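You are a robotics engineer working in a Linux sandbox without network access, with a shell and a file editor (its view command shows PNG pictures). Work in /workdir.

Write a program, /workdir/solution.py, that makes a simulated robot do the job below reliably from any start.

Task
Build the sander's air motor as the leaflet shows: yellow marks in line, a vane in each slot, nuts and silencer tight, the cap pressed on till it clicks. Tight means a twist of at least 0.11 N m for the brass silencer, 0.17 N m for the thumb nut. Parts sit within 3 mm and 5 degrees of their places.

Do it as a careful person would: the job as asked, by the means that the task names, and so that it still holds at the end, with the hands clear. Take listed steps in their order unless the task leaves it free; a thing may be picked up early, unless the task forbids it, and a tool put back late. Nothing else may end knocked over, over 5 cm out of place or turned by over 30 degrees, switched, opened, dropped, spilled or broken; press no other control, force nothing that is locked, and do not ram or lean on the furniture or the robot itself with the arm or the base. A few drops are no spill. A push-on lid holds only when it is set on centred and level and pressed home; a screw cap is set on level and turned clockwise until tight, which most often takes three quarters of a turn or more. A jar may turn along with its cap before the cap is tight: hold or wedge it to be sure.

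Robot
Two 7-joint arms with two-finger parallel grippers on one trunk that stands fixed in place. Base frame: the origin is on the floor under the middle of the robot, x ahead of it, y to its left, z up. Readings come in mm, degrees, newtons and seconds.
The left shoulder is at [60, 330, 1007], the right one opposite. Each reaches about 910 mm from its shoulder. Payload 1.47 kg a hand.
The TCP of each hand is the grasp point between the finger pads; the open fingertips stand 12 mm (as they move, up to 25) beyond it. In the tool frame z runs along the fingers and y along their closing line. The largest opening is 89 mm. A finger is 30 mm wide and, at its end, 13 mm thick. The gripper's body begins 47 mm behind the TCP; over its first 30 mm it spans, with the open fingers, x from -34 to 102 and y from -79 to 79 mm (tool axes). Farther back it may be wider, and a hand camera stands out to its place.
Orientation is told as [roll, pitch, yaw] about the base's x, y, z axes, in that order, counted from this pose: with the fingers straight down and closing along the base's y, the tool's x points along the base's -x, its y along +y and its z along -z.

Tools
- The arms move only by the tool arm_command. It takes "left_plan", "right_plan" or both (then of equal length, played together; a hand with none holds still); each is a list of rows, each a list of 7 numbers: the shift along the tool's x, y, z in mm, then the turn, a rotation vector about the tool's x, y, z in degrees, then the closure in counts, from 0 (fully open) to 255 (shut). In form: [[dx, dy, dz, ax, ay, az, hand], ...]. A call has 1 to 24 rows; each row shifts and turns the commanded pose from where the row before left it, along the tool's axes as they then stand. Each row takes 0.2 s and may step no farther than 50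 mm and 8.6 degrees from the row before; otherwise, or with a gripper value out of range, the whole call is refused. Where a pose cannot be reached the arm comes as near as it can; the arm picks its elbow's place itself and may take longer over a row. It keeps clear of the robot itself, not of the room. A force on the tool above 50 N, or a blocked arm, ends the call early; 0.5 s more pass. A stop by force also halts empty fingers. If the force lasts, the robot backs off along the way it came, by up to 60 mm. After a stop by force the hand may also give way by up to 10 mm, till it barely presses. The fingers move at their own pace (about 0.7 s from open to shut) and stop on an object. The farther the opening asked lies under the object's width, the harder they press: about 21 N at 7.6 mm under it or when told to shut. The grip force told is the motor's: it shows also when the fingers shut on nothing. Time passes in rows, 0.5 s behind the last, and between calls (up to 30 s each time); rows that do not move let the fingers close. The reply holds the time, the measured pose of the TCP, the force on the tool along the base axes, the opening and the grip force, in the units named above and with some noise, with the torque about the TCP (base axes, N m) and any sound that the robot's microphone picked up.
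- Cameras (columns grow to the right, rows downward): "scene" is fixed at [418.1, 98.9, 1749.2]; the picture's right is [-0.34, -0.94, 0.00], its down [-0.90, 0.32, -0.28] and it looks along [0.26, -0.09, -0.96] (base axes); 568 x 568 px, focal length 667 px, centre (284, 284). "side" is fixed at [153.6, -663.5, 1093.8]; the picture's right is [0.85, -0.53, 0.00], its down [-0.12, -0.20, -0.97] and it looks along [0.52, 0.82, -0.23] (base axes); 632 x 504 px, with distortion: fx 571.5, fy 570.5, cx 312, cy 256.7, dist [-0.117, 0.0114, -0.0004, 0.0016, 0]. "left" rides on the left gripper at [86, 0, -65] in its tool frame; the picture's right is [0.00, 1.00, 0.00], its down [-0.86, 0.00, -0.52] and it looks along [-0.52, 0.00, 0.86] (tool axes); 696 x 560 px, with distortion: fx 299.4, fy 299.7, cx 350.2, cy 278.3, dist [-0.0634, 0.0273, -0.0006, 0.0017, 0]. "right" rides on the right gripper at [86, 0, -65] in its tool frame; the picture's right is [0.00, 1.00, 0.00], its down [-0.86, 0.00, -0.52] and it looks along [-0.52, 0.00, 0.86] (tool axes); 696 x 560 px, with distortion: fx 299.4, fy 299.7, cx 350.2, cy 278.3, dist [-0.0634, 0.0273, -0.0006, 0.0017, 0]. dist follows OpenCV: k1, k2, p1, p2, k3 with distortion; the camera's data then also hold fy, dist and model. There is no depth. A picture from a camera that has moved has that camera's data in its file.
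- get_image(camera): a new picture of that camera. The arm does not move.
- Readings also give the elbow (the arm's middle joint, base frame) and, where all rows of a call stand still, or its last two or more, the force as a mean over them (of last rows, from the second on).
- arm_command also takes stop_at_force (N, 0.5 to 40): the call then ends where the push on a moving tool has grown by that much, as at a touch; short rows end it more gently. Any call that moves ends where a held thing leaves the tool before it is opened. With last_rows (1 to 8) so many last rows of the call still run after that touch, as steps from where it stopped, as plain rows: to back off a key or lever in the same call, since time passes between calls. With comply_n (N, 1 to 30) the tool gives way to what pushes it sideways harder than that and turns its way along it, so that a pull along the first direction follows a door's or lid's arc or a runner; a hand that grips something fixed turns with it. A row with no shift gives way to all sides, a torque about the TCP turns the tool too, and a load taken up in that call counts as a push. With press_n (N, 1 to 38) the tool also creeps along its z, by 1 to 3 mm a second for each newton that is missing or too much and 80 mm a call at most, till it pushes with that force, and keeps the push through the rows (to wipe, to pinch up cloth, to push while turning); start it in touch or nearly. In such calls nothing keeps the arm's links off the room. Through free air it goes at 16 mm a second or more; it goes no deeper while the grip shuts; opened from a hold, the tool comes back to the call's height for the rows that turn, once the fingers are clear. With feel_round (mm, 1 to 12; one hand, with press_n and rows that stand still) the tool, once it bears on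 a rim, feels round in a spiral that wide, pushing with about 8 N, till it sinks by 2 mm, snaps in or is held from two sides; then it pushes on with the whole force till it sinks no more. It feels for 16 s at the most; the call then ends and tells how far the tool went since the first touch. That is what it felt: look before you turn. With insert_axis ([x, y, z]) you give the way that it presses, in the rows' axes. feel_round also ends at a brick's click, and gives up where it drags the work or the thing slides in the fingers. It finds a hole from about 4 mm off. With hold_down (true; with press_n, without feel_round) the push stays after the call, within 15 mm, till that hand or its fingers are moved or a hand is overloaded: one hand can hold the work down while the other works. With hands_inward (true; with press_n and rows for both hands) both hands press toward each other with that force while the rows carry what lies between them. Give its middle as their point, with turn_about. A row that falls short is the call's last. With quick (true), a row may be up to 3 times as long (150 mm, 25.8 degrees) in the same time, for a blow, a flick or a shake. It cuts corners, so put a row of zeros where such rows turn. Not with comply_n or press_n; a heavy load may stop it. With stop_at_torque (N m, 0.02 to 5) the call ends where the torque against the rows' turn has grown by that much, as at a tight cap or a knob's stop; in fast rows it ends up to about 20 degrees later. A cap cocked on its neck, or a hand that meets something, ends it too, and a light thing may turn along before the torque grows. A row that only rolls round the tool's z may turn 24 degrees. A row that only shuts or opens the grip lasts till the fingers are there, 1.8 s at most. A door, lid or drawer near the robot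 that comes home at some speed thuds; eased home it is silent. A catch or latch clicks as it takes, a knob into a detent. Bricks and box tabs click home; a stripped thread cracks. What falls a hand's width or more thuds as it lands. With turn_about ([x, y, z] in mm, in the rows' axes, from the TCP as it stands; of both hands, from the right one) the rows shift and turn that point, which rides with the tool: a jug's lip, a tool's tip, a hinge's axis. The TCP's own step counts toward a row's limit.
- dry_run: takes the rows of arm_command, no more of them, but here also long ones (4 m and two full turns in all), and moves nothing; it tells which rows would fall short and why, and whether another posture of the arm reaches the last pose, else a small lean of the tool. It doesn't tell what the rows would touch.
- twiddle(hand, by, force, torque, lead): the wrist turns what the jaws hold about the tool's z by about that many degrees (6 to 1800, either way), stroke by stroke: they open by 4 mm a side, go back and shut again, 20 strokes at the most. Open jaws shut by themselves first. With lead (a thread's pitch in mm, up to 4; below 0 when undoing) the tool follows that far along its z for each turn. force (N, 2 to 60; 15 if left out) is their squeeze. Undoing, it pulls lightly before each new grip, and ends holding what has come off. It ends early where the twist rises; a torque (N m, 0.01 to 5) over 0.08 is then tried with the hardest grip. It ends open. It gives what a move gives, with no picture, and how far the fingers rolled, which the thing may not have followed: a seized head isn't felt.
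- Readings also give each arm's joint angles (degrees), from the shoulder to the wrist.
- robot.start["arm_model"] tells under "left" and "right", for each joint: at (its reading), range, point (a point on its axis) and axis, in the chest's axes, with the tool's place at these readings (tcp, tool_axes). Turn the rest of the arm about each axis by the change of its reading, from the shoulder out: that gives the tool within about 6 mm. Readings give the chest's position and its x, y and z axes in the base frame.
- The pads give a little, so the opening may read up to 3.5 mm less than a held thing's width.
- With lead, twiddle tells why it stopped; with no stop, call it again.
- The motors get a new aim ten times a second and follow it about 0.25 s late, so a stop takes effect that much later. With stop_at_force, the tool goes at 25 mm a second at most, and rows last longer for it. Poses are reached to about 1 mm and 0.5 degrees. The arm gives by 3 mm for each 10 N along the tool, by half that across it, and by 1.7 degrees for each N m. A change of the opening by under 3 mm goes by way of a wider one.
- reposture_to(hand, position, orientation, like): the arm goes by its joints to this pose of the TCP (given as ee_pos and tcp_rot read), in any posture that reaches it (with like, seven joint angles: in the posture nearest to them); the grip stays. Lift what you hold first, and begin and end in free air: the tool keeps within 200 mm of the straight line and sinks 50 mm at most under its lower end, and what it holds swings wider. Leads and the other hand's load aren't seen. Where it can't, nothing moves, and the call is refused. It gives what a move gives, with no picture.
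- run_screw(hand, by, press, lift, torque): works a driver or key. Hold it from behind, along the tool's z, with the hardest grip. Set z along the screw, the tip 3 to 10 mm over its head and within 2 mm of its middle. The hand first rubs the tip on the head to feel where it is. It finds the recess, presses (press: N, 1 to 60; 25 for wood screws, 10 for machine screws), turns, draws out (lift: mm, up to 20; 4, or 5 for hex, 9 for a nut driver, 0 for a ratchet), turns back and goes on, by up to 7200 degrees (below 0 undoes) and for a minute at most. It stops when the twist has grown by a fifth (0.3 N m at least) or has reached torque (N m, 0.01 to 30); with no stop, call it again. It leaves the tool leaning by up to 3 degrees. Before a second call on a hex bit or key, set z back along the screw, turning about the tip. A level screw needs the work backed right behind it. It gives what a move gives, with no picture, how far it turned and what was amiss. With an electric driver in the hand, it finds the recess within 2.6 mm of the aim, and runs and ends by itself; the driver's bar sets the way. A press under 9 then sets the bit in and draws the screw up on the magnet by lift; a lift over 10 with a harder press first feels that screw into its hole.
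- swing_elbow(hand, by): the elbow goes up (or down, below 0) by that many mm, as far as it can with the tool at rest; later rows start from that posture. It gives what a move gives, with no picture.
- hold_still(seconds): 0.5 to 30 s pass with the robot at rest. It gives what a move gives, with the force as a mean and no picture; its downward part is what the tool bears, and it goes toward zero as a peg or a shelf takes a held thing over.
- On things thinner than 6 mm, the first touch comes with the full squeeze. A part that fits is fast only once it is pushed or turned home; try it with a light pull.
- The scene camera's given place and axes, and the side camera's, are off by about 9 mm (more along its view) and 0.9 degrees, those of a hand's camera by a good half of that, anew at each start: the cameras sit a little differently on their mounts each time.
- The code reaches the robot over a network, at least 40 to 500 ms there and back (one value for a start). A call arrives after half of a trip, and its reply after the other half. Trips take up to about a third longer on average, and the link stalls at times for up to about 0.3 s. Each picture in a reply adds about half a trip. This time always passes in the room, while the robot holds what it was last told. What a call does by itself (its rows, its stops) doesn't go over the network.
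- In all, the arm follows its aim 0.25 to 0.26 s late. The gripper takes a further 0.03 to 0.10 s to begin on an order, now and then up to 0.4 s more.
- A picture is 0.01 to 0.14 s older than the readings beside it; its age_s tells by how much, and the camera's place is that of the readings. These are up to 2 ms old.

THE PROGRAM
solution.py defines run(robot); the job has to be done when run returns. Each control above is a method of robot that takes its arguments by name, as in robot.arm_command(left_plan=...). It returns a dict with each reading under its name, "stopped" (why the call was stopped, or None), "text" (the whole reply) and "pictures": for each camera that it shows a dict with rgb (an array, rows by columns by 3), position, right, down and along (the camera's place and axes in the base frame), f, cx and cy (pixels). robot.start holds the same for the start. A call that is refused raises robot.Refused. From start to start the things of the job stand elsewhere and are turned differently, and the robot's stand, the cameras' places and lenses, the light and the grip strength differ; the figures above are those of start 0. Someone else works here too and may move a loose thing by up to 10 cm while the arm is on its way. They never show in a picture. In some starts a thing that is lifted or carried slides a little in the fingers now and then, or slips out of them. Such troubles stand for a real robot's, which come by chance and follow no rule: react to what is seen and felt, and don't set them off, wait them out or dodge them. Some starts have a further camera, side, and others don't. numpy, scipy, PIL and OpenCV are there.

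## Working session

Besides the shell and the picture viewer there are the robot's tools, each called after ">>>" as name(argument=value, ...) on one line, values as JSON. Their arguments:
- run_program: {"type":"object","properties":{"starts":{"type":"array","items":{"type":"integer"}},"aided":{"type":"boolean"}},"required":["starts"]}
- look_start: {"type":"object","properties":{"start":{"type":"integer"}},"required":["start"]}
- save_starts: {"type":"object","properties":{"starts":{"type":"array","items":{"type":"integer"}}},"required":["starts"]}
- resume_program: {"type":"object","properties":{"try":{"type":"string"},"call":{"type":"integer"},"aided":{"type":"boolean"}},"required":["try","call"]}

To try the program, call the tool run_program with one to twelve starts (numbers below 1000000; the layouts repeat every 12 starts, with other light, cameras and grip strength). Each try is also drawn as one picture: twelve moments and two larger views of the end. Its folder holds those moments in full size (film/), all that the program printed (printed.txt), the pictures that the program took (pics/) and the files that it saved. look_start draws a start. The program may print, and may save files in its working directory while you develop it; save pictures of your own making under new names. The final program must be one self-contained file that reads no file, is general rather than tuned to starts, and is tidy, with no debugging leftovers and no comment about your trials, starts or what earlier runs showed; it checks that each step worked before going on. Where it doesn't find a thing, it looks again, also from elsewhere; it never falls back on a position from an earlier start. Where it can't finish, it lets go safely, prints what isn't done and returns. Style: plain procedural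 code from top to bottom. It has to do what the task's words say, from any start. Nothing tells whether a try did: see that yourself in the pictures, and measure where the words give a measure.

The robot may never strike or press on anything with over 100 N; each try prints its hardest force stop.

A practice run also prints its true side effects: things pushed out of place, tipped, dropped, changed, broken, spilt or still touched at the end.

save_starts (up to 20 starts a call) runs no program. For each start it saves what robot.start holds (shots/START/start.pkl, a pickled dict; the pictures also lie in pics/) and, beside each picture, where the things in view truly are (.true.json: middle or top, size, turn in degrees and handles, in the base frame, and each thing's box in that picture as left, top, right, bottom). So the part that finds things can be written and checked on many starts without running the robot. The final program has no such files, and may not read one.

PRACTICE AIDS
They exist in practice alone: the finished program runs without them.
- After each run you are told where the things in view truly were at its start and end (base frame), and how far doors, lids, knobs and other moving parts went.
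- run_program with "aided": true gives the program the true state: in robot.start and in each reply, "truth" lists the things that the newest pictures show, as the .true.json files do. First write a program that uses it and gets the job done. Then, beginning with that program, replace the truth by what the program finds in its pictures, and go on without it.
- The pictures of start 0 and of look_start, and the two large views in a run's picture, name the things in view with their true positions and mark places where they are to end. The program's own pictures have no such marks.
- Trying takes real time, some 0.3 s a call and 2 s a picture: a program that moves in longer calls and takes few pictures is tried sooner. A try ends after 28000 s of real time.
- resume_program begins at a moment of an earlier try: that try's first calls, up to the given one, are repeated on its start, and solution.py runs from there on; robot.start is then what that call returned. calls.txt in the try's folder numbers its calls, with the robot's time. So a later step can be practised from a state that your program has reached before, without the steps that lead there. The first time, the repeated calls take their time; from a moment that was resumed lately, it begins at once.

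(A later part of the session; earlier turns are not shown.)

```bash
cd /workdir; cat src/e_grasp.py
```

```text
# ---------------------------------------------------------------- choosing a grasp

# For each upright part: its width between the pads, the height on it that the pads reach down to,
# and the lowest that a fingertip's corner may come.
GRIPS = {
    "bearing": (32.0, 4.0, 2.0), "rotor": (40.0, 33.0, 27.0), "cylinder": (58.7, 12.0, 6.0),
    "vane": (3.6, 22.0, 18.0), "plate": (58.7, 2.5, 1.8), "nut": (24.4, 7.5, 3.0),
    "cap": (44.8, 4.0, 2.5), "silencer": (22.5, 10.5, 9.5),
}

# For each part that lies anyhow: the widths that it can be pinched at, each with its heights on
# the part, with the directions across it and with how far the fingertips may go past its axis.
ANY_WAY, ENDWAYS = np.c_[circle(1), np.zeros(24)], [(0, 0, 1), (0, 0, -1)]
PINCHES = {
    "bearing": [(32.0, [5], ANY_WAY, 99), (10.0, [5], ENDWAYS, -2)],
    "rotor": [(40.0, [38], ANY_WAY, 99), (31.3, [37.6], ENDWAYS, -8)],
    "nut": [(24.4, [12.5], ANY_WAY, 99), (18.0, [9], ENDWAYS, 99)],
    "cap": [(44.8, [6], ANY_WAY, 99), (14.0, [7], ENDWAYS, -2)],
    "silencer": [(22.5, [13], ANY_WAY, 99)],
    "cylinder": [(58.7, [16], ANY_WAY[::12], 99)], "plate": [(58.7, [5], ANY_WAY[::12], 99)],
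    "vane": [(11.8, [7, 24], ANY_WAY[::12], 99), (3.6, [7, 24], ANY_WAY[6::12], 99), (31.2, [15.6], ENDWAYS, 99)],
}

# The turns from upright in which a part may be let go, where they are not just the ways it may lie.
LET_GO = {
    "vane": RESTS["vane"] + [(180, 0, 0)], "cylinder": [(0, 0, 0)], "bearing": [(0, angle, 0) for angle in (0, 50, 90)],
    "plate": [(angle, 0, 0) for angle in (0, 60, -60, 75, -75, 180)], "rotor": [(0, 90, 0)],
    "nut": [(0, angle, 0) for angle in (0, 54, 90, 105, 180)], "cap": [(0, angle, 0) for angle in (0, 55, 90, 180)],
}

# The room that upright things take: centre, half sizes of a core, rounding round it, and height.
BULK = {
    "bearing": [((0, 0), (0, 0), 16, 10)], "nut": [((0, 0), (0, 0), 12.5, 18)], "cap": [((0, 0), (0, 0), 22.5, 14)],
    "rotor": [((0, 0), (0, 0), 20, 53.5), ((0, 0), (0, 0), 6, 68)],
    "silencer": [((0, 0), (0, 0), 12, 18), ((0, 0), (0, 0), 9, 42)],
    "vane": [((0, 0), (6, 2), 0, 31)],
    "cylinder": [((0, 0), (0, 0), 29.5, 32), ((0, 0), (0, 22), 20, 32), ((0, 0), (0, 45), 10, 32)],
    "plate": [((0, 0), (0, 0), 29.5, 10), ((0, 0), (0, 22), 20, 10), ((0, 0), (0, 45), 10, 10),
              ((0, 0), (0, 0), 19.5, 15)],
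    "vane block": [((0, 0), (24, 100), 0, 20)], "rotor block": [((0, 0), (32, 60), 0, 32)],
    "housing": [((0, -26), (34, 86), 0, 0), ((0, -26), (49.5, 107.5), 0, -27)]
               + [((0, y), (0, 0), 3, STUD_TOP) for y in STUD_Y]
               + [((x, y - 26), (0, 0), 4.5, -23) for x in (-41, 41) for y in (-99, 99)],
}


def distance_to_things(points, without=None):
    """How far points are from the nearest thing on the bench, up to 99."""
    least = np.full(points.shape[:-1], 99.0)
    for name, frame in state["things"].items():
        if name == without or np.linalg.norm(points[..., ::16, :2] - frame[:2, 3], axis=-1).min() > 180:
            continue
        pieces = BULK[kind_of(name)]
        if not stands(frame):
            body = carry(frame, np.vstack(SOLIDS[kind_of(name)]))
            frame = pose(body.mean(0))
            pieces = [((0, 0), np.ptp(body, axis=0)[:2] / 2, 0, body[:, 2].max() - frame[2, 3])]
        local = carry(inverse(frame), points)
        for centre, half, rounding, top in pieces:
            beside = np.linalg.norm(np.maximum(abs(local[..., :2] - centre) - half, 0), axis=-1) - rounding
            least = np.minimum(least, np.maximum(beside, local[..., 2] - top))
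    return least


def clearance(frames, width, without=None):
    """For each of some hand poses, its least distance from the bench, the things on it and the leaflet."""
    frames, body = np.array(frames), hand_points(width)
    points = body @ frames[:, :3, :3].transpose(0, 2, 1) + frames[:, None, :3, 3]
    height = points[..., 2] - state["bench"]
    bench = np.where(body[:, 2] < -20, height - 4, np.where(height > 0.2, 30, 0))
    x, y, _ = np.moveaxis(carry(inverse(state["leaflet"]), points), -1, 0)
    leaflet = np.maximum(0.84 * (0.65 * height - x), abs(y) - 212) - np.where(body[:, 2] < -20, 12, 2)
    return np.min([bench, leaflet, distance_to_things(points + (0, 0, 0.9), without)], (0, 2))


def grip_pose(kind, yaw, tilt):
    """The hand's pose in an upright part's frame. The hand leans about the closing line only, so
    that the pads lie flat on the part; the part then sits nearer to the fingertips' lower corner.
    A vane is held by the pads' edge instead, which keeps the fingers off the rotor's shaft."""
    width, reach_down, corner = GRIPS[kind]
    aside = -9.0 if kind == "vane" else np.clip(0.45 * tilt, -8, 8)
    drop = 15 * abs(np.sin(np.radians(tilt))) - aside * np.sin(np.radians(tilt))
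    tip = upright((0, 0, max(reach_down, corner + drop)), yaw) @ FINGERS_DOWN @ pose(turn=(0, tilt, 0))
    return tip @ pose((aside, 0, -fingertip(width)))


def usual_grips(kind):
    """The ways to hold an upright part: its width, how much wider the fingers open, the grips and their costs."""
    yaws = {"vane": (0, 180), "cylinder": (90, 270, 78, 102, 258, 282)}
    yaws["plate"] = yaws["cylinder"]
    tilts = (6,) if kind == "vane" else range(-50, 55, 5)
    grips = np.array([grip_pose(kind, yaw, tilt) for yaw in yaws.get(kind, range(0, 360, 15)) for tilt in tilts])
    return [(GRIPS[kind][0], 14, grips, np.zeros(len(grips)))]


def odd_grips(kind, part):
    """The ways to hold a part as it lies, told like the usual ones. The fingertips' lower corner
    goes as far below the pinched point as what the part lies on allows."""
    groups = []
    for width, heights, directions, deepest in PINCHES[kind]:
        grips, costs = [], []
        for closing in np.array(directions) @ part[:3, :3].T:
            if abs(closing[2]) > (0.5 if kind in ("vane", "plate", "cylinder") else 0.12):
                continue
            down = (closing * closing[2] - (0, 0, 1)) / np.linalg.norm(closing[:2])
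            level = np.eye(4)
            level[:3, :3] = np.transpose([np.cross(closing, down), closing, down])
            for height in heights:
                level[:3, 3] = carry(part, (0, 0, height))
                below = min(9.0, level[2, 3] - lowest(kind, part) - 0.6)
                for tilt in range(-65, 70, 5):
                    sine, cosine = np.sin(np.radians(tilt)), np.cos(np.radians(tilt))
                    for aside in (0, 7, 11, 14, -7, -11, -14):
                        depth = min(deepest, (below - 15 * abs(sine) - aside * sine) / cosine)
                        if min(deepest, 0.35 * below) <= depth < 14 and 15 - abs(aside) > 0.35 * below:
                            hand = level @ pose(turn=(0, tilt, 0)) @ pose((-aside, 0, depth - fingertip(width)))
                            grips.append(inverse(part) @ hand)
                            costs.append(10 + 0.4 * abs(aside) - 0.5 * depth)
        if grips:
            groups.append((width, 8, np.array(grips), np.array(costs)))
    return groups


def strain(hand, frames):
    """How awkward poses are for an arm; infinite where they cannot be held or left upward."""
    length = np.maximum(stretch(hand, frames), stretch(hand, raised(frames, 20)))
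    margin, hang, lean = 180 - abs(roll(hand, frames) - 180), droop(hand, frames), 180 - tilt_of(frames)
    cost = (0.5 * np.maximum(0, length - 622) + 0.3 * np.maximum(0, 30 - margin) + 40 * np.maximum(0, 0.1 - hang)
            + 0.3 * lean + 0.02 * np.maximum(0, lean - 40) ** 2 + 4 * np.maximum(0, -SIDE[hand] * bearing_of(hand, frames) - 38))
    barred = (length > ARM_LENGTH) | (margin < 10) | (hang < -0.15) | (lean > 66)
    for frame in state["barred"][hand]:
        barred = barred | (gap(frames, frame) < 60) & ((frames[..., :3, :3] * frame[:3, :3]).sum((-1, -2)) > 2.92)
    return np.where(barred, np.inf, cost)


def roll_between(hand, a, b):
    return abs(roll(hand, a) - roll(hand, b))


def best_grasp(hand, name, targets, target_costs):
    """The easiest way to take a part and to put it at one of the targets, or None. A vane goes into
    the rotor, which is the target that costs nothing, in its usual grip only."""
    kind, part = kind_of(name), state["things"][name]
    groups = usual_grips(kind) if stands(part) else []
    if np.any(target_costs) or not stands(part) and kind != "vane":
        groups += odd_grips(kind, part)
    best, limit = None, np.inf
    for width, gape, grips, costs in groups:
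        costs = costs + strain(hand, part @ grips) + 0.02 * roll_between(hand, part @ grips, state["aim"][hand])
        grips, costs = grips[costs < limit], costs[costs < limit]
        if not len(grips):
            continue
        room = np.minimum(*(clearance(part @ grips, width + more, name) for more in (0, gape)))
        grips, costs = grips[room > 1], (costs + 2 * np.maximum(0, 8 - room))[room > 1]
        ends = targets @ grips[:, None]
        tips = ends[..., 2, 3] + fingertip(width) * ends[..., 2, 2] - abs(ends[..., 2, :2]) @ (15, width / 2 + 17)
        falls = np.maximum(0, state["bench"] + 0.9 - tips)
        ends[..., 2, 3] += falls
        totals = (costs[:, None] + target_costs + strain(hand, ends) + np.where(falls < 12, 6 * falls, np.inf)
                  + 0.02 * roll_between(hand, ends, part @ grips[:, None]))
        order = np.argsort(totals, None)
        for first in range(0, min(len(order), 6000), 100):
            rows, columns = np.unravel_index(order[first:first + 100], totals.shape)
            if not totals[rows[0], columns[0]] < limit:
                break
            room = np.minimum(*(clearance(ends[rows, columns], width + more, name) for more in (0, 8)))
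            sums = np.where(room > 0.8, totals[rows, columns] + np.maximum(0, 6 - room), np.inf)
            if sums.min() < limit:
                limit, at = sums.min(), sums.argmin()
                best = {"cost": limit, "hand": hand, "name": name, "width": width, "gape": gape, "grip": grips[rows[at]],
                        "target": raised(targets[columns[at]], falls[rows[at], columns[at]]), "targets": (targets, target_costs)}
    return best


def easiest(plans):
    return min(filter(None, plans), key=lambda plan: plan["cost"], default=None)


def resting_places(hand, name, next_hands):
    """Poses at free spots of the bench in which a part can be set down for a better grip, and their
    costs. Upright is best; a part that lies should lie across the way to the shoulder."""
    kind = kind_of(name)
    nearest = 500 if kind == "vane" else 545  # what may roll keeps away from the bench's edge
    spots = np.array([(x, y, state["bench"]) for x in range(nearest, 760, 15) for y in range(-400, 401, 15)])
    room = distance_to_things(spots[:, None], name)[:, 0] - np.ptp(np.vstack(SOLIDS[kind]), axis=0).max() / 2
    far = {h: np.linalg.norm((spots - state["shoulder"][h])[:, :2], axis=1) for h in HANDS}
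    farthest = np.maximum(far[hand], np.min([far[h] for h in next_hands], 0))
    ranks = (0.02 * np.linalg.norm(spots - state["things"][name][:3, 3], axis=1) + 0.1 * np.maximum(0, farthest - 560)
             + 0.3 * np.maximum(0, 60 - room) + np.where((room > 15) & (farthest < 680), 0, np.inf))
    places, costs = [], []
    for _ in range(4):
        spot_at, rank = spots[ranks.argmin()], ranks.min()
        ranks[np.linalg.norm(spots - spot_at, axis=1) < 60] = np.inf
        ahead = bearing_of(hand, pose(spot_at))
        for turn in LET_GO.get(kind, RESTS[kind]):
            lying = pose(turn=turn) @ pose((0, 0, -MIDDLE[kind]))
            lying = raised(lying, -lowest(kind, lying))
            tilt = tilt_of(lying) % 180 if kind == "vane" else tilt_of(lying)
            for yaw in range(0, 360, 15):
                places.append(upright(spot_at, ahead + yaw) @ lying)
                along = abs((upright((0, 0, 0), yaw) @ lying)[0, 1 if kind == "plate" else 2])
                costs.append(1 + rank + 2 * tilt + 100 * along)
    return np.array(places), np.array(costs)


def best_drag(hand, name):
    """The easiest way to drag a part into the open, with the shut fingertips on its top, or None.
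    It is best dragged along its own axis, so that it does not roll."""
    kind, part = kind_of(name), state["things"][name]
    body, middle = carry(part, np.vstack(SOLIDS[kind])), middle_of(kind, part)
    ways = np.array([(*way, 0) for length in (30, 55, 80) for way in circle(length)])
    lengths = np.linalg.norm(ways, axis=1)
    room = distance_to_things(body + (0, 0, 1) + ways[:, None, None] * np.linspace(0, 1, 7)[:, None, None], name).min(2)
    outside = np.linalg.norm(np.maximum(0, abs(middle + ways - (640, 0, 0)) - (130, 400, np.inf)), axis=1)
    way_costs = (3 * np.maximum(0, 45 - room[:, -1]) + 10 * np.maximum(0, np.minimum(room[:, 0], 3) - room.min(1))
                 + 0.2 * lengths + 2 * outside + 40 * (1 - abs(ways @ part[:3, 2]) / lengths))
    frames = np.array([hand_pose((0, 0, 0), yaw) @ pose(turn=(0, tilt, 0)) for yaw in range(0, 360, 15) for tilt in range(-50, 55, 25)])
    corners = np.c_[-15 * np.sign(frames[:, 2, 0].round(3)), np.zeros(len(frames)), np.full(len(frames), fingertip(0))]
    frames[:, :3, 3] = np.r_[middle[:2], body[:, 2].max()] - (frames[:, :3, :3] @ corners[..., None])[..., 0]
    costs = strain(hand, frames) + 0.02 * roll_between(hand, frames, state["aim"][hand])
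    for at in way_costs.argsort()[:16] if costs.min() < np.inf else ():
        totals = way_costs[at] + costs + strain(hand, pose(ways[at]) @ frames)
        for share in np.linspace(0, 1, 5):
            live = totals < np.inf
            if live.any():
                clear = clearance(pose(share * ways[at]) @ frames[live], 0, name)
                totals[live] += np.where(clear > 0.5, np.maximum(0, 6 - clear), np.inf)
        if totals.min() < np.inf:
            return {"cost": totals.min(), "hand": hand, "name": name, "start": frames[totals.argmin()], "way": ways[at]}
    return None


# ---------------------------------------------------------------- knowing where things are

LOOSE = {"bearing": 2, "rotor block": 1, "cylinder": 1, "vane block": 1, "plate": 1, "nut": 2, "cap": 1}
STANDS_IN = {"rotor": "rotor block", "silencer": "rotor block", "vane": "vane block"}
GOOD_SCORE = {"bearing": 0.5, "cap": 0.6, "nut": 0.5, "cylinder": 0.45, "plate": 0.68, "housing": 0.65,
              "vane block": 0.72, "rotor block": 0.72}
WHOLE_BENCH = (np.arange(380, 1020, 1.5), np.arange(-560, 640, 1.5), BENCH_Z)
LOOKOUTS = [(560, 230), (560, -200), (720, 200), (720, -170), (600, 20), (760, 20), (620, -380), (620, 400)]

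# Points on the top of the parts whose edges alone may deceive: the end plate's are like the
# cylinder's, and a vane's are like those of its empty slot.
FACES = {"plate": prism(flange(-3)[0], 10, 10), "vane": prism(box(4.5, 0.5, count=5), 31.2, 31.2)}


def wanted(kind):
    """The names of the things of a kind that have not been taken yet."""
    count = {"vane": 5, **LOOSE}.get(kind, 1)
    names = [f"{kind} {k + 1}" for k in range(count)] if count > 1 else [kind]
    return [name for name in names if name not in state["taken"]]


def loose(kind):
    """Those of them whose place is known."""
    return [name for name in wanted(kind) if name in state["things"]]


def note(name, frame):
    """Records where a thing is, and with a block where the parts in it are."""
    state["things"][name] = frame
    if name == "rotor block":
        contents = {"rotor": pose((0, 26, 10)), "silencer": pose((0, -34, 25))}
    elif name == "vane block":
        contents = {f"vane {k + 1}": pose((0, (2 - k) * VANE_PITCH, 8)) for k in range(5)}
    else:
        contents = {}
    for part, place in contents.items():
        if part not in state["taken"] and part not in state["strayed"]:
            state["things"][part] = frame @ place


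def mislay(name, near):
    """Counts a part as lying anyhow, somewhere near a pose."""
    state["things"].pop(name, None)
    state["taken"].discard(name)
    state["strayed"][name] = near[:3, 3]


def miss(name):
    """Forgets where the parts of a kind are, as one was not as expected, and ends the attempt.
    The second time, that one counts as lying anyhow."""
    if name in state["missed"] or name in state["strayed"]:
        mislay(name, state["things"][name])
    else:
        for other in set(loose(kind_of(name))) - set(state["strayed"]):
            del state["things"][other]
    state["missed"].add(name)
    raise Mishap(f"the {kind_of(name)} could not be gripped")


def survey(view, kinds):
    """Finds the loose things of some kinds in a view, where they stand as they should."""
    for kind in kinds:
        names = wanted(kind)
        if not names or any(name in state["strayed"] for name in names):
            continue
        found = [frame for score, frame in spot(view, kind, count=len(names)) if score > GOOD_SCORE[kind]]
        if found and kind in GRIPS:
            for name in loose(kind):
                del state["things"][name]
        for name, frame in zip(names, found):
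            if kind == "vane block" and name in state["things"]:
                turned = abs(wrap(yaw_of(frame) - yaw_of(state["things"][name]))) > 90
                frame = frame @ upright((0, 0, 0), 180 * turned)
            note(name, frame)
            show("  survey " + name, frame)  # dbg


def look_round(place, sides=(50, 170, 290)):
    """Views of a spot from several sides, by the nearer hand."""
    hand = min(HANDS, key=lambda h: np.linalg.norm(place[:2] - state["shoulder"][h][:2]))
    park(OTHER[hand])
    ahead = np.radians(bearing_of(hand, pose(place)))
    views = []
    for turned in sorted(sides, reverse=bool(roll(hand, state["aim"][hand]) > 180)):
        goals = np.array([within_reach(hand, hand_pose((*place[:2], state["bench"]), np.degrees(ahead) + SIDE[hand] * turned,
                                                       (lean * np.sin(ahead), -lean * np.cos(ahead), 0)) @ pose((0, 0, -height)))
                          for lean in (0, 12, 24) for height in (85, 110, 135, 160)])
        aside = np.linalg.norm(np.cross(np.r_[place[:2], state["bench"]] - goals[:, :3, 3], goals[:, :3, 2]), axis=1)
        costs = aside + 0.3 * goals[:, 2, 3] - 0.5 * tilt_of(goals) + 20 * np.maximum(0, 18 - clearance(goals, 89))
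        travel(hand, goals[costs.argmin()], 89)
        views.append(look(hand))
    return views


def examine(name, near):
    """Looks from all sides for a part that lies anyhow near a place. Tells whether it was made out."""
    kind = kind_of(name)
    frame = make_out(look_round(near), kind, near)
    if frame is not None and np.linalg.norm((middle_of(kind, frame) - near)[:2]) > 35:
        near = middle_of(kind, frame)
        frame = make_out(look_round(near), kind, near)
    if frame is not None:
        show(f"  examined {name} tilt {tilt_of(frame):.0f} middle {middle_of(kind, frame)}", frame)  # dbg
        state["things"][name], state["strayed"][name] = frame, middle_of(kind, frame)
    return frame is not None


def overviews():
    """Views of the bench: from overhead first, then from the hands, part by part."""
    for hand in HANDS:
        park(hand)
    yield look("scene")
    for x, y in LOOKOUTS:
        hand = "left" if y > 0 else "right"
        park(OTHER[hand])
        travel(hand, hand_pose((x, y, state["bench"] + 230), bearing_of(hand, pose((x, y, 0))) + SIDE[hand] * 20), 89)
        yield look(hand)


def find(kind):
    """Makes sure that a part of a kind has been found, and every one of them that has strayed."""
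    def sought():
        unknown = [name for name in wanted(kind) if name not in state["things"]]
        return [name for name in unknown if name in state["strayed"]] or ([] if loose(kind) else unknown)

    if not sought():
        return
    tried = []
    for view in overviews():
        survey(view, [STANDS_IN.get(kind, kind)] if "tool" in view else LOOSE)
        for name in sought():
            last = state["strayed"].get(name, state["things"]["housing"][:3, 3])
            places = [place for place, _ in patches(view, kind, WHOLE_BENCH, last)[0]]
            for place in places[:3] + [last]:
                if all(np.linalg.norm((place - other)[:2]) > 30 for other in tried):
                    tried.append(place)
                    if examine(name, place):
                        break
        if not sought():
            return
    raise Trouble(f"the {kind} is nowhere to be seen")


def colour_shown(view, kind, frame):
    """How much of a part's top face shows the part's colour, from 0 to 1."""
    face = carry(frame, FACES[kind])
    shown = in_sight(view, face)
    return materials(colours(view, pixels(view, face[None])))[LOOKS[kind][0]][0] @ shown / max(1, shown.sum())


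def measure(view, kind, guess, reach=9.0):
    """An upright part's exact pose near a guess, and the share of its edges seen there."""
    yaws = {"rotor": np.arange(-36, 36, 4), "slots": np.arange(-36, 36, 3), "cylinder": np.arange(-8, 9, 2),
            "plate": np.arange(-8, 9, 2), "vane": (-4, 0, 4)}.get(kind, (0,))
    rough = search(view, kind, guess, shifts(guess, reach, 1.0, yaws))
    frame, found = fit([view], kind, rough, (3, 3, 0.03, 0.01, 0.01, 4 if len(yaws) > 1 else 0.01))
    return frame, found.mean() * (kind not in FACES or colour_shown(view, kind, frame) > 0.7)
```

```bash
cd /workdir; cat src/d_move.py src/c_stray.py
```

```text
# ---------------------------------------------------------------- the arms

ARM_LENGTH = 640.0  # from shoulder to wrist, a little short of stretched


def command(name, **arguments):
    try:
        reply = getattr(state["robot"], name)(**arguments)
    except state["robot"].Refused as refusal:
        raise Mishap(f"the robot refused: {refusal}") from refusal
    if "time" in reply:
        state["reading"] = reply
        state["heard"] += str(reply.get("heard", ""))
    return reply


def tool(hand):
    """The measured pose of a hand."""
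    result = pose(state["reading"][hand + "_ee_pos"])
    result[:3, :3] = Rotation.from_euler("xyz", state["reading"][hand + "_tcp_rot"], degrees=True).as_matrix()
    return result @ FINGERS_DOWN


def opening(hand):
    return state["reading"][hand + "_grip_width"]


def force(hand):
    return np.array(state["reading"][hand + "_contact_force"], float)


def joint(hand, number):
    return state["reading"][hand + "_joint angles"][number - 1]


def wrist_offset(hand, frame):
    """From the last joint to the shoulder, along each of the tool's axes."""
    way = state["shoulder"][hand] - frame[..., :3, 3] + 247 * frame[..., :3, 2]
    return np.einsum("...i,...ij->j...", way, frame[..., :3, :3])


def stretch(hand, frame):
    """The distance from shoulder to wrist that a pose needs."""
    x, y, z = wrist_offset(hand, frame)
    return np.hypot(np.hypot(x, y) - 76, z)


def roll(hand, frame):
    """About how far the last joint stands from its lower end at a pose, from 0 to 360."""
    x, y, _ = wrist_offset(hand, frame)
    return SIDE[hand] * np.degrees(np.arctan2(y, x)) % 360


def droop(hand, frame):
    """The sine of the angle by which the hand hangs down from the forearm, with the elbow up."""
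    fingers, length = frame[..., :3, 2], stretch(hand, frame)
    way = frame[..., :3, 3] - 247 * fingers - state["shoulder"][hand]
    far = np.linalg.norm(way[..., :2], axis=-1)
    dip = np.arccos(np.clip((351 ** 2 + length ** 2 - 298 ** 2) / (2 * 351 * length), -1, 1)) + np.radians(12.7)
    slope = np.arctan2(way[..., 2], far) - dip
    return np.sin(slope) * (fingers[..., :2] * way[..., :2]).sum(-1) / far - np.cos(slope) * fingers[..., 2]


def bearing_of(hand, frame):
    way = frame[..., :3, 3] - state["shoulder"][hand]
    return np.degrees(np.arctan2(way[..., 1], way[..., 0]))


def within_reach(hand, frame):
    """The pose, drawn toward the shoulder as far as the arm needs."""
    frame = frame.copy()
    way = state["shoulder"][hand][:2] - frame[:2, 3]
    for _ in range(100):
        if stretch(hand, frame) <= ARM_LENGTH + 4:
            break
        frame[:2, 3] += 2 * way / np.linalg.norm(way)
    return frame


def hand_pose(place, yaw, lean=(0, 0, 0)):
    return pose(place, lean) @ upright((0, 0, 0), yaw) @ FINGERS_DOWN


def yaw_and_lean(frame):
    level = frame @ FINGERS_DOWN
    yaw = yaw_of(level)
    return yaw, turn_of(level @ upright((0, 0, 0), -yaw))


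def line(hand, start, goal, step, turns=0):
    """Poses from start to goal, no farther apart than a row may be."""
    (yaw, lean), (end_yaw, end_lean) = yaw_and_lean(start), yaw_and_lean(goal)
    swing = wrap(end_yaw - yaw) + 360 * turns
    angle = np.hypot(swing, np.linalg.norm(end_lean - lean))
    count = int(np.ceil(max(np.linalg.norm(goal[:3, 3] - start[:3, 3]) / step, angle / 7.8, 1e-6)))
    return [within_reach(hand, hand_pose(start[:3, 3] + s * (goal[:3, 3] - start[:3, 3]), yaw + s * swing,
                                         lean + s * (end_lean - lean))) for s in np.arange(1, count + 1) / count]


def resume_aim(hand):
    """Takes up the commanded pose anew, from the measured one and the arm's give."""
    frame = tool(hand)
    push = force(hand) @ frame[:3, :3]
    state["aim"][hand] = frame @ pose(-push * (0.15, 0.15, 0.3) * (np.linalg.norm(push) > 2.5))


def beyond(error, scatter):
    """The part of an error that is worth correcting, given the arm's scatter."""
    return error * max(0.2, 1 - scatter / (np.linalg.norm(error) + 1e-9))


def follow(hand, poses, **options):
    """Plays poses as rows, split where they lie too far apart. Tells why that was stopped, or None."""
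    path = [state["aim"][hand]]
    for frame in poses:
        start = path[-1]
        step = inverse(start) @ frame
        count = int(max(np.linalg.norm(step[:3, 3]) / 48, np.linalg.norm(turn_of(step)) / 8.4)) + 1
        path += [start @ pose(s * step[:3, 3], s * turn_of(step)) for s in np.arange(1, count + 1) / count]
    for first in range(1, len(path), 24):
        rows = []
        for frame in path[first:first + 24]:
            step = inverse(state["aim"][hand]) @ frame
            rows.append([*map(float, step[:3, 3]), *map(float, turn_of(step)), state["closure"][hand]])
            state["aim"][hand] = frame
        stopped = command("arm_command", **{hand + "_plan": rows}, **options)["stopped"]
        if stopped or "press_n" in options:
            resume_aim(hand)
            return stopped
    if np.linalg.norm(force(hand)) < 2.5:
        miss = inverse(state["aim"][hand]) @ tool(hand)
        state["aim"][hand] = state["aim"][hand] @ pose(beyond(miss[:3, 3], 1.0), beyond(turn_of(miss), 0.5))
    return None


def move(hand, goal, step=20.0, **options):
    """A straight move that turns the hand the short way."""
    return follow(hand, line(hand, state["aim"][hand], goal, step), **options)


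def arrived(hand, goal):
    miss = inverse(goal) @ tool(hand)
    return np.linalg.norm(miss[:3, 3]) < 5 and np.linalg.norm(turn_of(miss)) < 2.5


def descend(hand, goal, step, limit):
    """A move straight down that ends at a touch. Tells whether it did."""
    stopped = move(hand, goal, step, stop_at_force=limit)
    if stopped and gap(tool(hand), goal) < 2:
        state["aim"][hand] = raised(goal, state["aim"][hand][2, 3] - goal[2, 3])
    return bool(stopped)


def lift(hand, height):
    move(hand, raised(state["aim"][hand], height), 10)


def ask_opening(hand, width):
    """Sets the opening that the fingers go to during the next rows."""
    state["closure"][hand] = int(np.clip(round((88.9 - width) / 0.35), 0, 255))


def set_fingers(hand, width):
    """Opens or shuts the fingers to a width, and waits for them."""
    ask_opening(hand, width)
    follow(hand, [state["aim"][hand]])


def hand_points(width):
    """Points on the fingers, the gripper's body and its camera, in the tool's frame."""
    tip, half = fingertip(width), width / 2
    levels = [(tip - back, 15, half, half + 13 + back / 6) for back in (0, 4, 8, 12, 16, 24, 32)]
    levels += [(tip - 50, 17, half, half + 30), (-47, 34, 0, half + 36), (-77, 34, 0, 79)]
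    points = [(x, sign * y, z) for z, wide, inner, outer in levels for x in np.linspace(-wide, wide, 5)
              for y in np.linspace(inner, outer, 3) for sign in (1, -1)]
    points += [(x, y, z) for x in (50, 70, 86, 104) for y in (-22, 0, 22) for z in (-47, -80)]
    for radius, z in ((50, -80), (50, -100), (50, -125), (50, -155), (55, -200), (75, -247)):
        points += [(x, y, z) for x, y in circle(radius, count=18)]
    return np.array(points)


def holding(hand):
    """Tells whether the fingers still stand as wide as the part that they took."""
    return abs(opening(hand) - state["held"][hand]["width"] + 0.5) < 2.8


def check_hold(hand):
    if hand in state["held"] and not holding(hand):
        raise Mishap(f"the {kind_of(state['held'][hand]['name'])} slipped in the fingers")


def route(hand, goal):
    """Poses that lead up, across above everything on the bench, and down to a goal."""
    start, points = state["aim"][hand], hand_points(20)
    if hand in state["held"]:
        held = state["held"][hand]
        points = np.vstack([points, carry(held["pose"], np.vstack(SOLIDS[kind_of(held["name"])]))])

    def above(frame):
        return within_reach(hand, raised(frame, max(0, state["bench"] + 122 - carry(frame, points)[:, 2].min())))

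    def wound(frame, about):
        return about + wrap(SIDE[hand] * (yaw_and_lean(frame)[0] - bearing_of(hand, frame)) - about)

    winding = wound(goal, roll(hand, goal)) - wound(start, 180 + joint(hand, 7))
    swing = SIDE[hand] * winding + wrap(bearing_of(hand, goal) - bearing_of(hand, start))
    turns = round((swing - wrap(yaw_and_lean(goal)[0] - yaw_and_lean(start)[0])) / 360)
    if not turns and gap(start, goal) < 12 and np.linalg.norm(turn_of(inverse(start) @ goal)) < 12:
        return line(hand, start, goal, 15)
    across = [above(frame) for frame in line(hand, above(start), above(goal), 40, turns)]
    return line(hand, start, above(start), 22) + across + line(hand, above(goal), goal, 22)


def unwind(hand):
    """Brings an arm that has wound itself up back into its usual posture, high over the bench."""
    home = hand_pose((530, SIDE[hand] * 330, state["bench"] + 290), 180)
    follow(hand, route(hand, home))
    command("swing_elbow", hand=hand, by=250)
    with contextlib.suppress(Mishap):
        command("reposture_to", hand=hand, position=home[:3, 3].tolist(), orientation=[0, 0, 180], like=[0, 0, 0, 116, 0, 64, 0])
    print("  unwound", state["reading"][hand + "_joint angles"])  # dbg
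    resume_aim(hand)


def travel(hand, goal, width=None):
    """Goes to a pose by way of free air, with the elbow up. A pose that the arm fails to get to
    is not planned again."""
    if width is not None:
        ask_opening(hand, width)
    goal = within_reach(hand, goal)
    for attempt in range(3):
        if abs(joint(hand, 3)) > 50:
            print("  swing elbow", state["reading"][hand + "_joint angles"], end=" ")  # dbg
            command("swing_elbow", hand=hand, by=250)
            print("  ->", state["reading"][hand + "_joint angles"], (inverse(state["aim"][hand]) @ tool(hand))[:3, 3])  # dbg
            resume_aim(hand)
        if abs(joint(hand, 3)) > 80 or attempt == 2:
            print("  unwind")  # dbg
            unwind(hand)
        stopped = follow(hand, route(hand, goal))
        check_hold(hand)
        if arrived(hand, goal):
            return
        print("  fell short", attempt, stopped, (inverse(goal) @ tool(hand))[:3, 3], turn_of(inverse(goal) @ tool(hand)), state["reading"][hand + "_joint angles"])  # dbg
        resume_aim(hand)
        if stopped and "left the tool" not in stopped:
            break
    state["barred"][hand].append(goal)
    raise Mishap(f"the {hand} arm did not get to its goal")


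def park(hand):
    """Takes a hand out of the other one's way and out of the overhead camera's."""
    goal = hand_pose((400, SIDE[hand] * 470, 1000), SIDE[hand] * 120)
    if gap(state["aim"][hand], goal) > 20:
        travel(hand, goal)


# ---------------------------------------------------------------- the cameras

def make_view(camera, picture):
    view = dict(picture, eye=camera_pose(picture), image=picture["rgb"] * state["gains"][camera])
    if camera in HANDS:
        view["tool"] = view["eye"] @ inverse(state["told mount"][camera])
        view["hand"], view["opening"] = camera, opening(camera)
    view["eye"] = view["eye"] @ state["mount error"][camera]
    return view


def look(camera):
    return make_view(camera, command("get_image", camera=camera)["pictures"][camera])


def begin(robot):
    start = robot.start
    state.update(robot=robot, reading=start, bench=BENCH_Z, gains={}, housing={}, things={}, held={}, heard="",
                 taken=set(), missed=set(), strayed={}, barred={hand: [] for hand in HANDS}, closure=dict.fromkeys(HANDS, 0))
    state["mount error"] = {camera: np.eye(4) for camera in start["pictures"]}
    state["aim"] = {hand: tool(hand) for hand in HANDS}
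    state["told mount"] = {hand: inverse(tool(hand)) @ camera_pose(start["pictures"][hand]) for hand in HANDS}
    state["shoulder"] = {hand: np.add(start["chest position"], start["arm_model"][hand]["point"][0]) for hand in HANDS}
    for camera, picture in start["pictures"].items():
        view = dict(picture, eye=camera_pose(picture), image=picture["rgb"].astype(np.float32))
        state["gains"][camera] = white_balance(view)


def calibrate(hand, guess):
    """Looks at the fixed housing from all sides, to find it and to find how this hand's camera sits."""
    park(OTHER[hand])
    middle = carry(guess, (0, -26, 0))
    ahead = bearing_of(hand, pose(middle))
    views, matches = [], []
    for turned, tilt in ((300, 8), (230, 22), (160, 8), (90, 20), (25, 12)):
        lean = tilt * np.array([np.sin(np.radians(ahead)), -np.cos(np.radians(ahead)), 0])
        goal = hand_pose(middle + (0, 0, 105), ahead + SIDE[hand] * turned, lean)
        goal[:3, 3] -= 25 * goal[:3, 0] + 30 * goal[:3, 2] * (1, 1, 0)
        travel(hand, goal, 89)
        view = look(hand)
        rough = search(view, "housing", guess, shifts(guess, 36, 2.0, (-2, 0, 2)))
        guesses = np.vstack([shifts(raised(rough, z), 12, 1.5) for z in range(-18, 19, 3)])
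        rough = search(view, "housing", rough, guesses)
        found, seen = fit([view], "housing", rough, (5, 5, 5, 1, 1, 3), reaches=(7, 5, 3, 2))
        print("cal", hand, found[:3, 3].round(1), round(seen.mean(), 2))  # dbg
        if seen.mean() > 0.5:
            views.append(view)
            matches.append(match_edges(view, "housing", found, 2))
    if len(views) < 3:
        raise Mishap("the housing could not be measured")

    def mounted(view, v):
        return dict(view, eye=view["eye"] @ pose(v[:3], v[3:6]))

    def housing(v):
        return guess @ pose(v[6:9], v[9:])

    def errors(v):
        return np.concatenate([misfit(mounted(view, v), housing(v), m) for view, m in zip(views, matches)])

    values = np.zeros(12)
    for scale in (30, 5, 1, 0.5):
        values = robust_step(errors, values, (10, 10, 10, 1, 1, 1, 30, 30, 10, 0.02, 0.02, 5), scale)
    state["things"]["housing"] = state["housing"][hand] = housing(values)
    felt = press((0, -72, 0), hands=[hand])
    guess = raised(housing(values), felt)
    values[6:] = 0
    for scale in (2, 0.5, 0.4, 0.4):
        if scale < 0.5:
            matches = [match_edges(mounted(view, values), "housing", housing(values), 2) for view in views]
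        values = robust_step(errors, values, (10, 10, 10, 1, 1, 1, 5, 5, 0.01, 0.01, 0.01, 5), scale)
    print("calibrated", hand, values.round(2), housing(values)[:3, 3].round(2), np.median(abs(errors(values))).round(3))  # dbg
    if np.median(abs(errors(values))) > 0.6 or abs(felt) > 4:
        raise Mishap(f"the {hand} hand's camera could not be calibrated")
    state["mount error"][hand] = state["mount error"][hand] @ pose(values[:3], values[3:6])
    state["housing"][hand] = upright(housing(values)[:3, 3], yaw_of(housing(values)))


# ---------------------------------------------------------------- parts that have fallen

# The materials that each part shows, and the things that show each material.
LOOKS = {"bearing": ("reddish", "steel"), "rotor": ("steel",), "plate": ("steel",), "cylinder": ("blue",),
         "vane": ("brown",), "cap": ("red",), "nut": ("brass",), "silencer": ("brass",)}
SHOWN_BY = {
    "steel": ("bearing", "rotor", "plate", "housing", "vane block", "rotor block"), "blue": (),
    "reddish": ("bearing", "cap", "vane"), "red": ("bearing", "vane"),
    "brown": ("vane", "silencer", "cap", "bearing"), "brass": ("nut", "silencer", "vane"),
}

# The ways a part may lie, as turns from upright.
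ON_FLANK = [turn_of(pose(turn=(0, 90, 0)) @ upright((0, 0, 0), yaw)) for yaw in (25.7, 180)]
RESTS = {
    "bearing": [(0, 0, 0), (0, 90, 0)], "rotor": [(0, 55, 0), (0, 90, 0), (0, 137, 0)],
    "cylinder": [(0, 0, 0), *ON_FLANK], "vane": [(0, 0, 0), (90, 0, 0), (0, 90, 0)],
    "plate": [(0, 0, 0), (10, 0, 0), (180, 0, 0)],
    "nut": [(0, 0, 0), (0, 54, 0), (0, 90, 0), (0, 180, 0)], "cap": [(0, 0, 0), (0, 90, 0), (0, 180, 0)],
    "silencer": [(0, 0, 0), (0, 101, 0)],
}
MIDDLE = {"bearing": 5, "rotor": 36.5, "cylinder": 16, "vane": 15.6, "plate": 6, "nut": 11, "cap": 7, "silencer": 22}
FIXTURES = {
    "housing": [prism(box(34, 86, (0, -26), 2), -28, 0), prism(box(49.5, 107.5, (0, -26), 2), -38, -27)]
               + [prism(circle(3, (0, y), 8), 0, STUD_TOP) for y in STUD_Y],
    "vane block": [prism(box(24, 100, count=2), 0, 20)], "rotor block": [prism(box(32, 60, count=2), 0, 32)],
}
MARKS = {"housing": [prism(box(3, 4.5, (-32, 0), 2), -28, 0)], "cylinder": [prism(box(4, 4.5, (-26, 0), 2), 0, 32)]}
LEAFLET = [np.array([(x, y, z) for x, half, z in ((-2, 212, 0), (56, 212, 90), (400, 420, 0)) for y in (half, -half)])]


def kind_of(name):
    return name.rstrip(" 12345")


def middle_of(kind, frame):
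    return carry(frame, (0, 0, MIDDLE[kind]))


def lowest(kind, frame):
    return carry(frame, np.vstack(SOLIDS[kind]))[:, 2].min()


def floor_at(place):
    """The height of whatever is known to lie at a spot of the bench."""
    heights = [state["bench"]]
    for name, frame in state["things"].items():
        for piece in {**SOLIDS, **FIXTURES}[kind_of(name)]:
            points = carry(frame, piece).astype(np.float32)
            if cv2.pointPolygonTest(cv2.convexHull(points[:, :2].copy()), place[:2].tolist(), False) > 0:
                heights.append(points[:, 2].max())
    return float(max(heights))


def cover(view, grid, pieces, frame):
    """The cells of a level grid that convex pieces hide in a view."""
    xs, ys, z = grid
    mask = np.zeros((len(xs), len(ys)), np.uint8)
    for piece in pieces:
        cells = (sight_at(carry(frame, piece), view["eye"][:3, 3], z) - (xs[0], ys[0])) / (xs[1] - xs[0])
        cv2.fillConvexPoly(mask, cv2.convexHull(np.rint(cells[:, ::-1].clip(-9999, 9999)).astype(np.int32)), 1)
    return mask


def grown(mask, cells):
    return cv2.dilate(mask, cv2.getStructuringElement(cv2.MORPH_ELLIPSE, (2 * int(cells) + 1,) * 2))


def off_the_mat(mat):
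    """The cells beyond the outline of a mask of the bench mat."""
    cells = cv2.findNonZero(cv2.erode(mat.astype(np.uint8), np.ones((3, 3), np.uint8)))
    result = np.ones(mat.shape, np.uint8)
    return result if cells is None else cv2.fillConvexPoly(result, cv2.convexHull(cells), 0)


def patches(view, kind, grid, near):
    """The patches of a part's colour on a level grid that no known thing accounts for, as (place, mask),
    large ones near a place first; and the mask of the cells where that colour tells nothing."""
    step = grid[0][1] - grid[0][0]
    maps = materials(from_above(view, *grid))
    areas = {name: cover(view, grid, {**SOLIDS, **FIXTURES}[kind_of(name)], frame) for name, frame in state["things"].items()}
    marks = [cover(view, grid, MARKS[name], state["things"][name]) for name in areas if name in MARKS]
    leaflet = cover(view, grid, LEAFLET, state["leaflet"])
    known = np.max([leaflet, *areas.values()], 0)
    others = np.max([leaflet, *marks, off_the_mat((maps["mat"] > 0.5) | known)], 0)
    if "cylinder" in state["taken"] and "cylinder" in areas:
        areas["housing"] &= 1 - areas["cylinder"]
    mask = np.zeros_like(known)
    for material in LOOKS[kind]:
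        blind = grown(np.max([others] + [areas[name] for name in areas if kind_of(name) in SHOWN_BY[material]], 0), 2.4)
        mask |= (maps[material] > 0.5) & (blind == 0)
    mask = cv2.morphologyEx(mask, cv2.MORPH_CLOSE, np.ones((3, 3), np.uint8))
    usual = np.prod(np.sort(np.ptp(np.vstack(SOLIDS[kind]), axis=0))[:2])
    found = []
    for contour in cv2.findContours(mask, cv2.RETR_EXTERNAL, cv2.CHAIN_APPROX_NONE)[0]:
        if not 0.2 * usual < cv2.contourArea(contour) * step ** 2 < 3000 + 6 * usual:
            continue
        patch = cv2.fillPoly(np.zeros_like(mask), [contour], 1)
        border = grown(patch, 12 / step) > grown(patch, 4 / step)
        if np.maximum(maps["mat"], known | others)[border].mean() > 0.45:
            rows, columns = np.nonzero(patch)
            found.append((np.array([grid[0][rows].mean(), grid[1][columns].mean(), grid[2]]), patch))
    return sorted(found, key=lambda item: (60 + np.linalg.norm((item[0] - near)[:2])) / np.sqrt(item[1].sum())), blind


def best_cover(sightings, kind, lying, place):
    """The place near a given one, and the yaw, at which a part that lies in some way best covers its patches."""
    options, cells = [], 30
    weights = [np.pad(2.0 * patch + (blind > patch) - 1, cells).astype(np.float32) for _, _, patch, blind in sightings]
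    for yaw in range(0, 360, 10):
        scores = 0
        for (view, grid, _, _), weight in zip(sightings, weights):
            shape = cover(view, grid, SOLIDS[kind], upright(place, yaw) @ lying)
            left, top, wide, high = np.maximum(cv2.boundingRect(shape), (0, 0, 1, 1))
            scores = scores + cv2.matchTemplate(weight[top:top + high + 2 * cells, left:left + wide + 2 * cells],
                                                shape[top:top + high, left:left + wide].astype(np.float32), cv2.TM_CCORR)
        shift = np.argwhere(scores >= scores.max() - 0.02 * abs(scores.max())).mean(0) - cells
        options.append((scores.max(), np.r_[place[:2] + 0.6 * shift, place[2]], yaw))
    return max(options, key=lambda option: option[0])[1:]


def make_out(views, kind, near):
    """The pose of a part that lies anyhow near a place, from views of it; None where they show none."""
    grid = [np.arange(c - 110, c + 110, 0.7) for c in near[:2]] + [floor_at(near)]
    matrix, vector = np.diag([0, 0, 0.005]), np.array([0, 0, 0.005 * grid[2]])
    sightings, clear_views = [], []
    for view in views:
        found, blind = patches(view, kind, grid, near)
        clear_views.append(dict(view, blind=(grid, blind)) if LOOKS[kind] == ("steel",) else view)
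        if found:
            ray = found[0][0] - view["eye"][:3, 3]
            across = np.eye(3) - np.outer(ray, ray) / (ray @ ray)
            matrix, vector = matrix + across, vector + across @ found[0][0]
            sightings.append((view, grid, found[0][1], blind))
    if not sightings:
        return None

    def overlap(frame):
        masks = [(cover(view, grid, SOLIDS[kind], frame), patch, blind) for view, grid, patch, blind in sightings]
        return np.mean([(shape & patch).sum() / ((shape > blind) | patch).sum() for shape, patch, blind in masks])

    centre, fits = np.linalg.solve(matrix, vector), []
    for rest in RESTS[kind]:
        lying = pose(turn=rest) @ pose((0, 0, -MIDDLE[kind]))
        starts = [(centre[2], (5, 5, 5, 5, 5, 8), 0.75)]
        starts += [(floor - lowest(kind, lying), (5, 5, 0.1, 0.1, 0.1, 8), 1) for floor in {floor_at(centre), state["bench"]}]
        for z, spread, trust in starts:
            place = np.r_[np.linalg.solve(matrix[:2, :2], vector[:2] - matrix[:2, 2] * z), z]
            place, best = best_cover(sightings, kind, lying, place)
            for yaw in (best, best + 180):
                frame, found = fit(clear_views, "fallen " + kind, upright(place, yaw) @ lying, spread, pose(place),
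                                   (8, 5, 3, 2, 1.5))
                doubtful = lowest(kind, frame) < state["bench"] - 1.2 or found.sum() < 30
                score = trust * (found.sum() - 0.4 * len(found)) * overlap(frame)
                fits.append((score - 999 * doubtful, found.mean() * (not doubtful), frame))
                print(f"    {kind} {rest} {trust} score {fits[-1][0]:.0f} iou {overlap(frame):.2f} share {found.mean():.2f} of {len(found)} tilt {tilt_of(frame):.0f} low {lowest(kind, frame):.1f}")  # dbg
    _, share, frame = max(fits, key=lambda item: item[0])
    if stands(frame) and abs(frame[2, 3] - floor_at(frame[:3, 3])) < 3:
        frame = upright((*frame[:2, 3], floor_at(frame[:3, 3])), yaw_of(frame))
    return frame if share > SEEN else None
```

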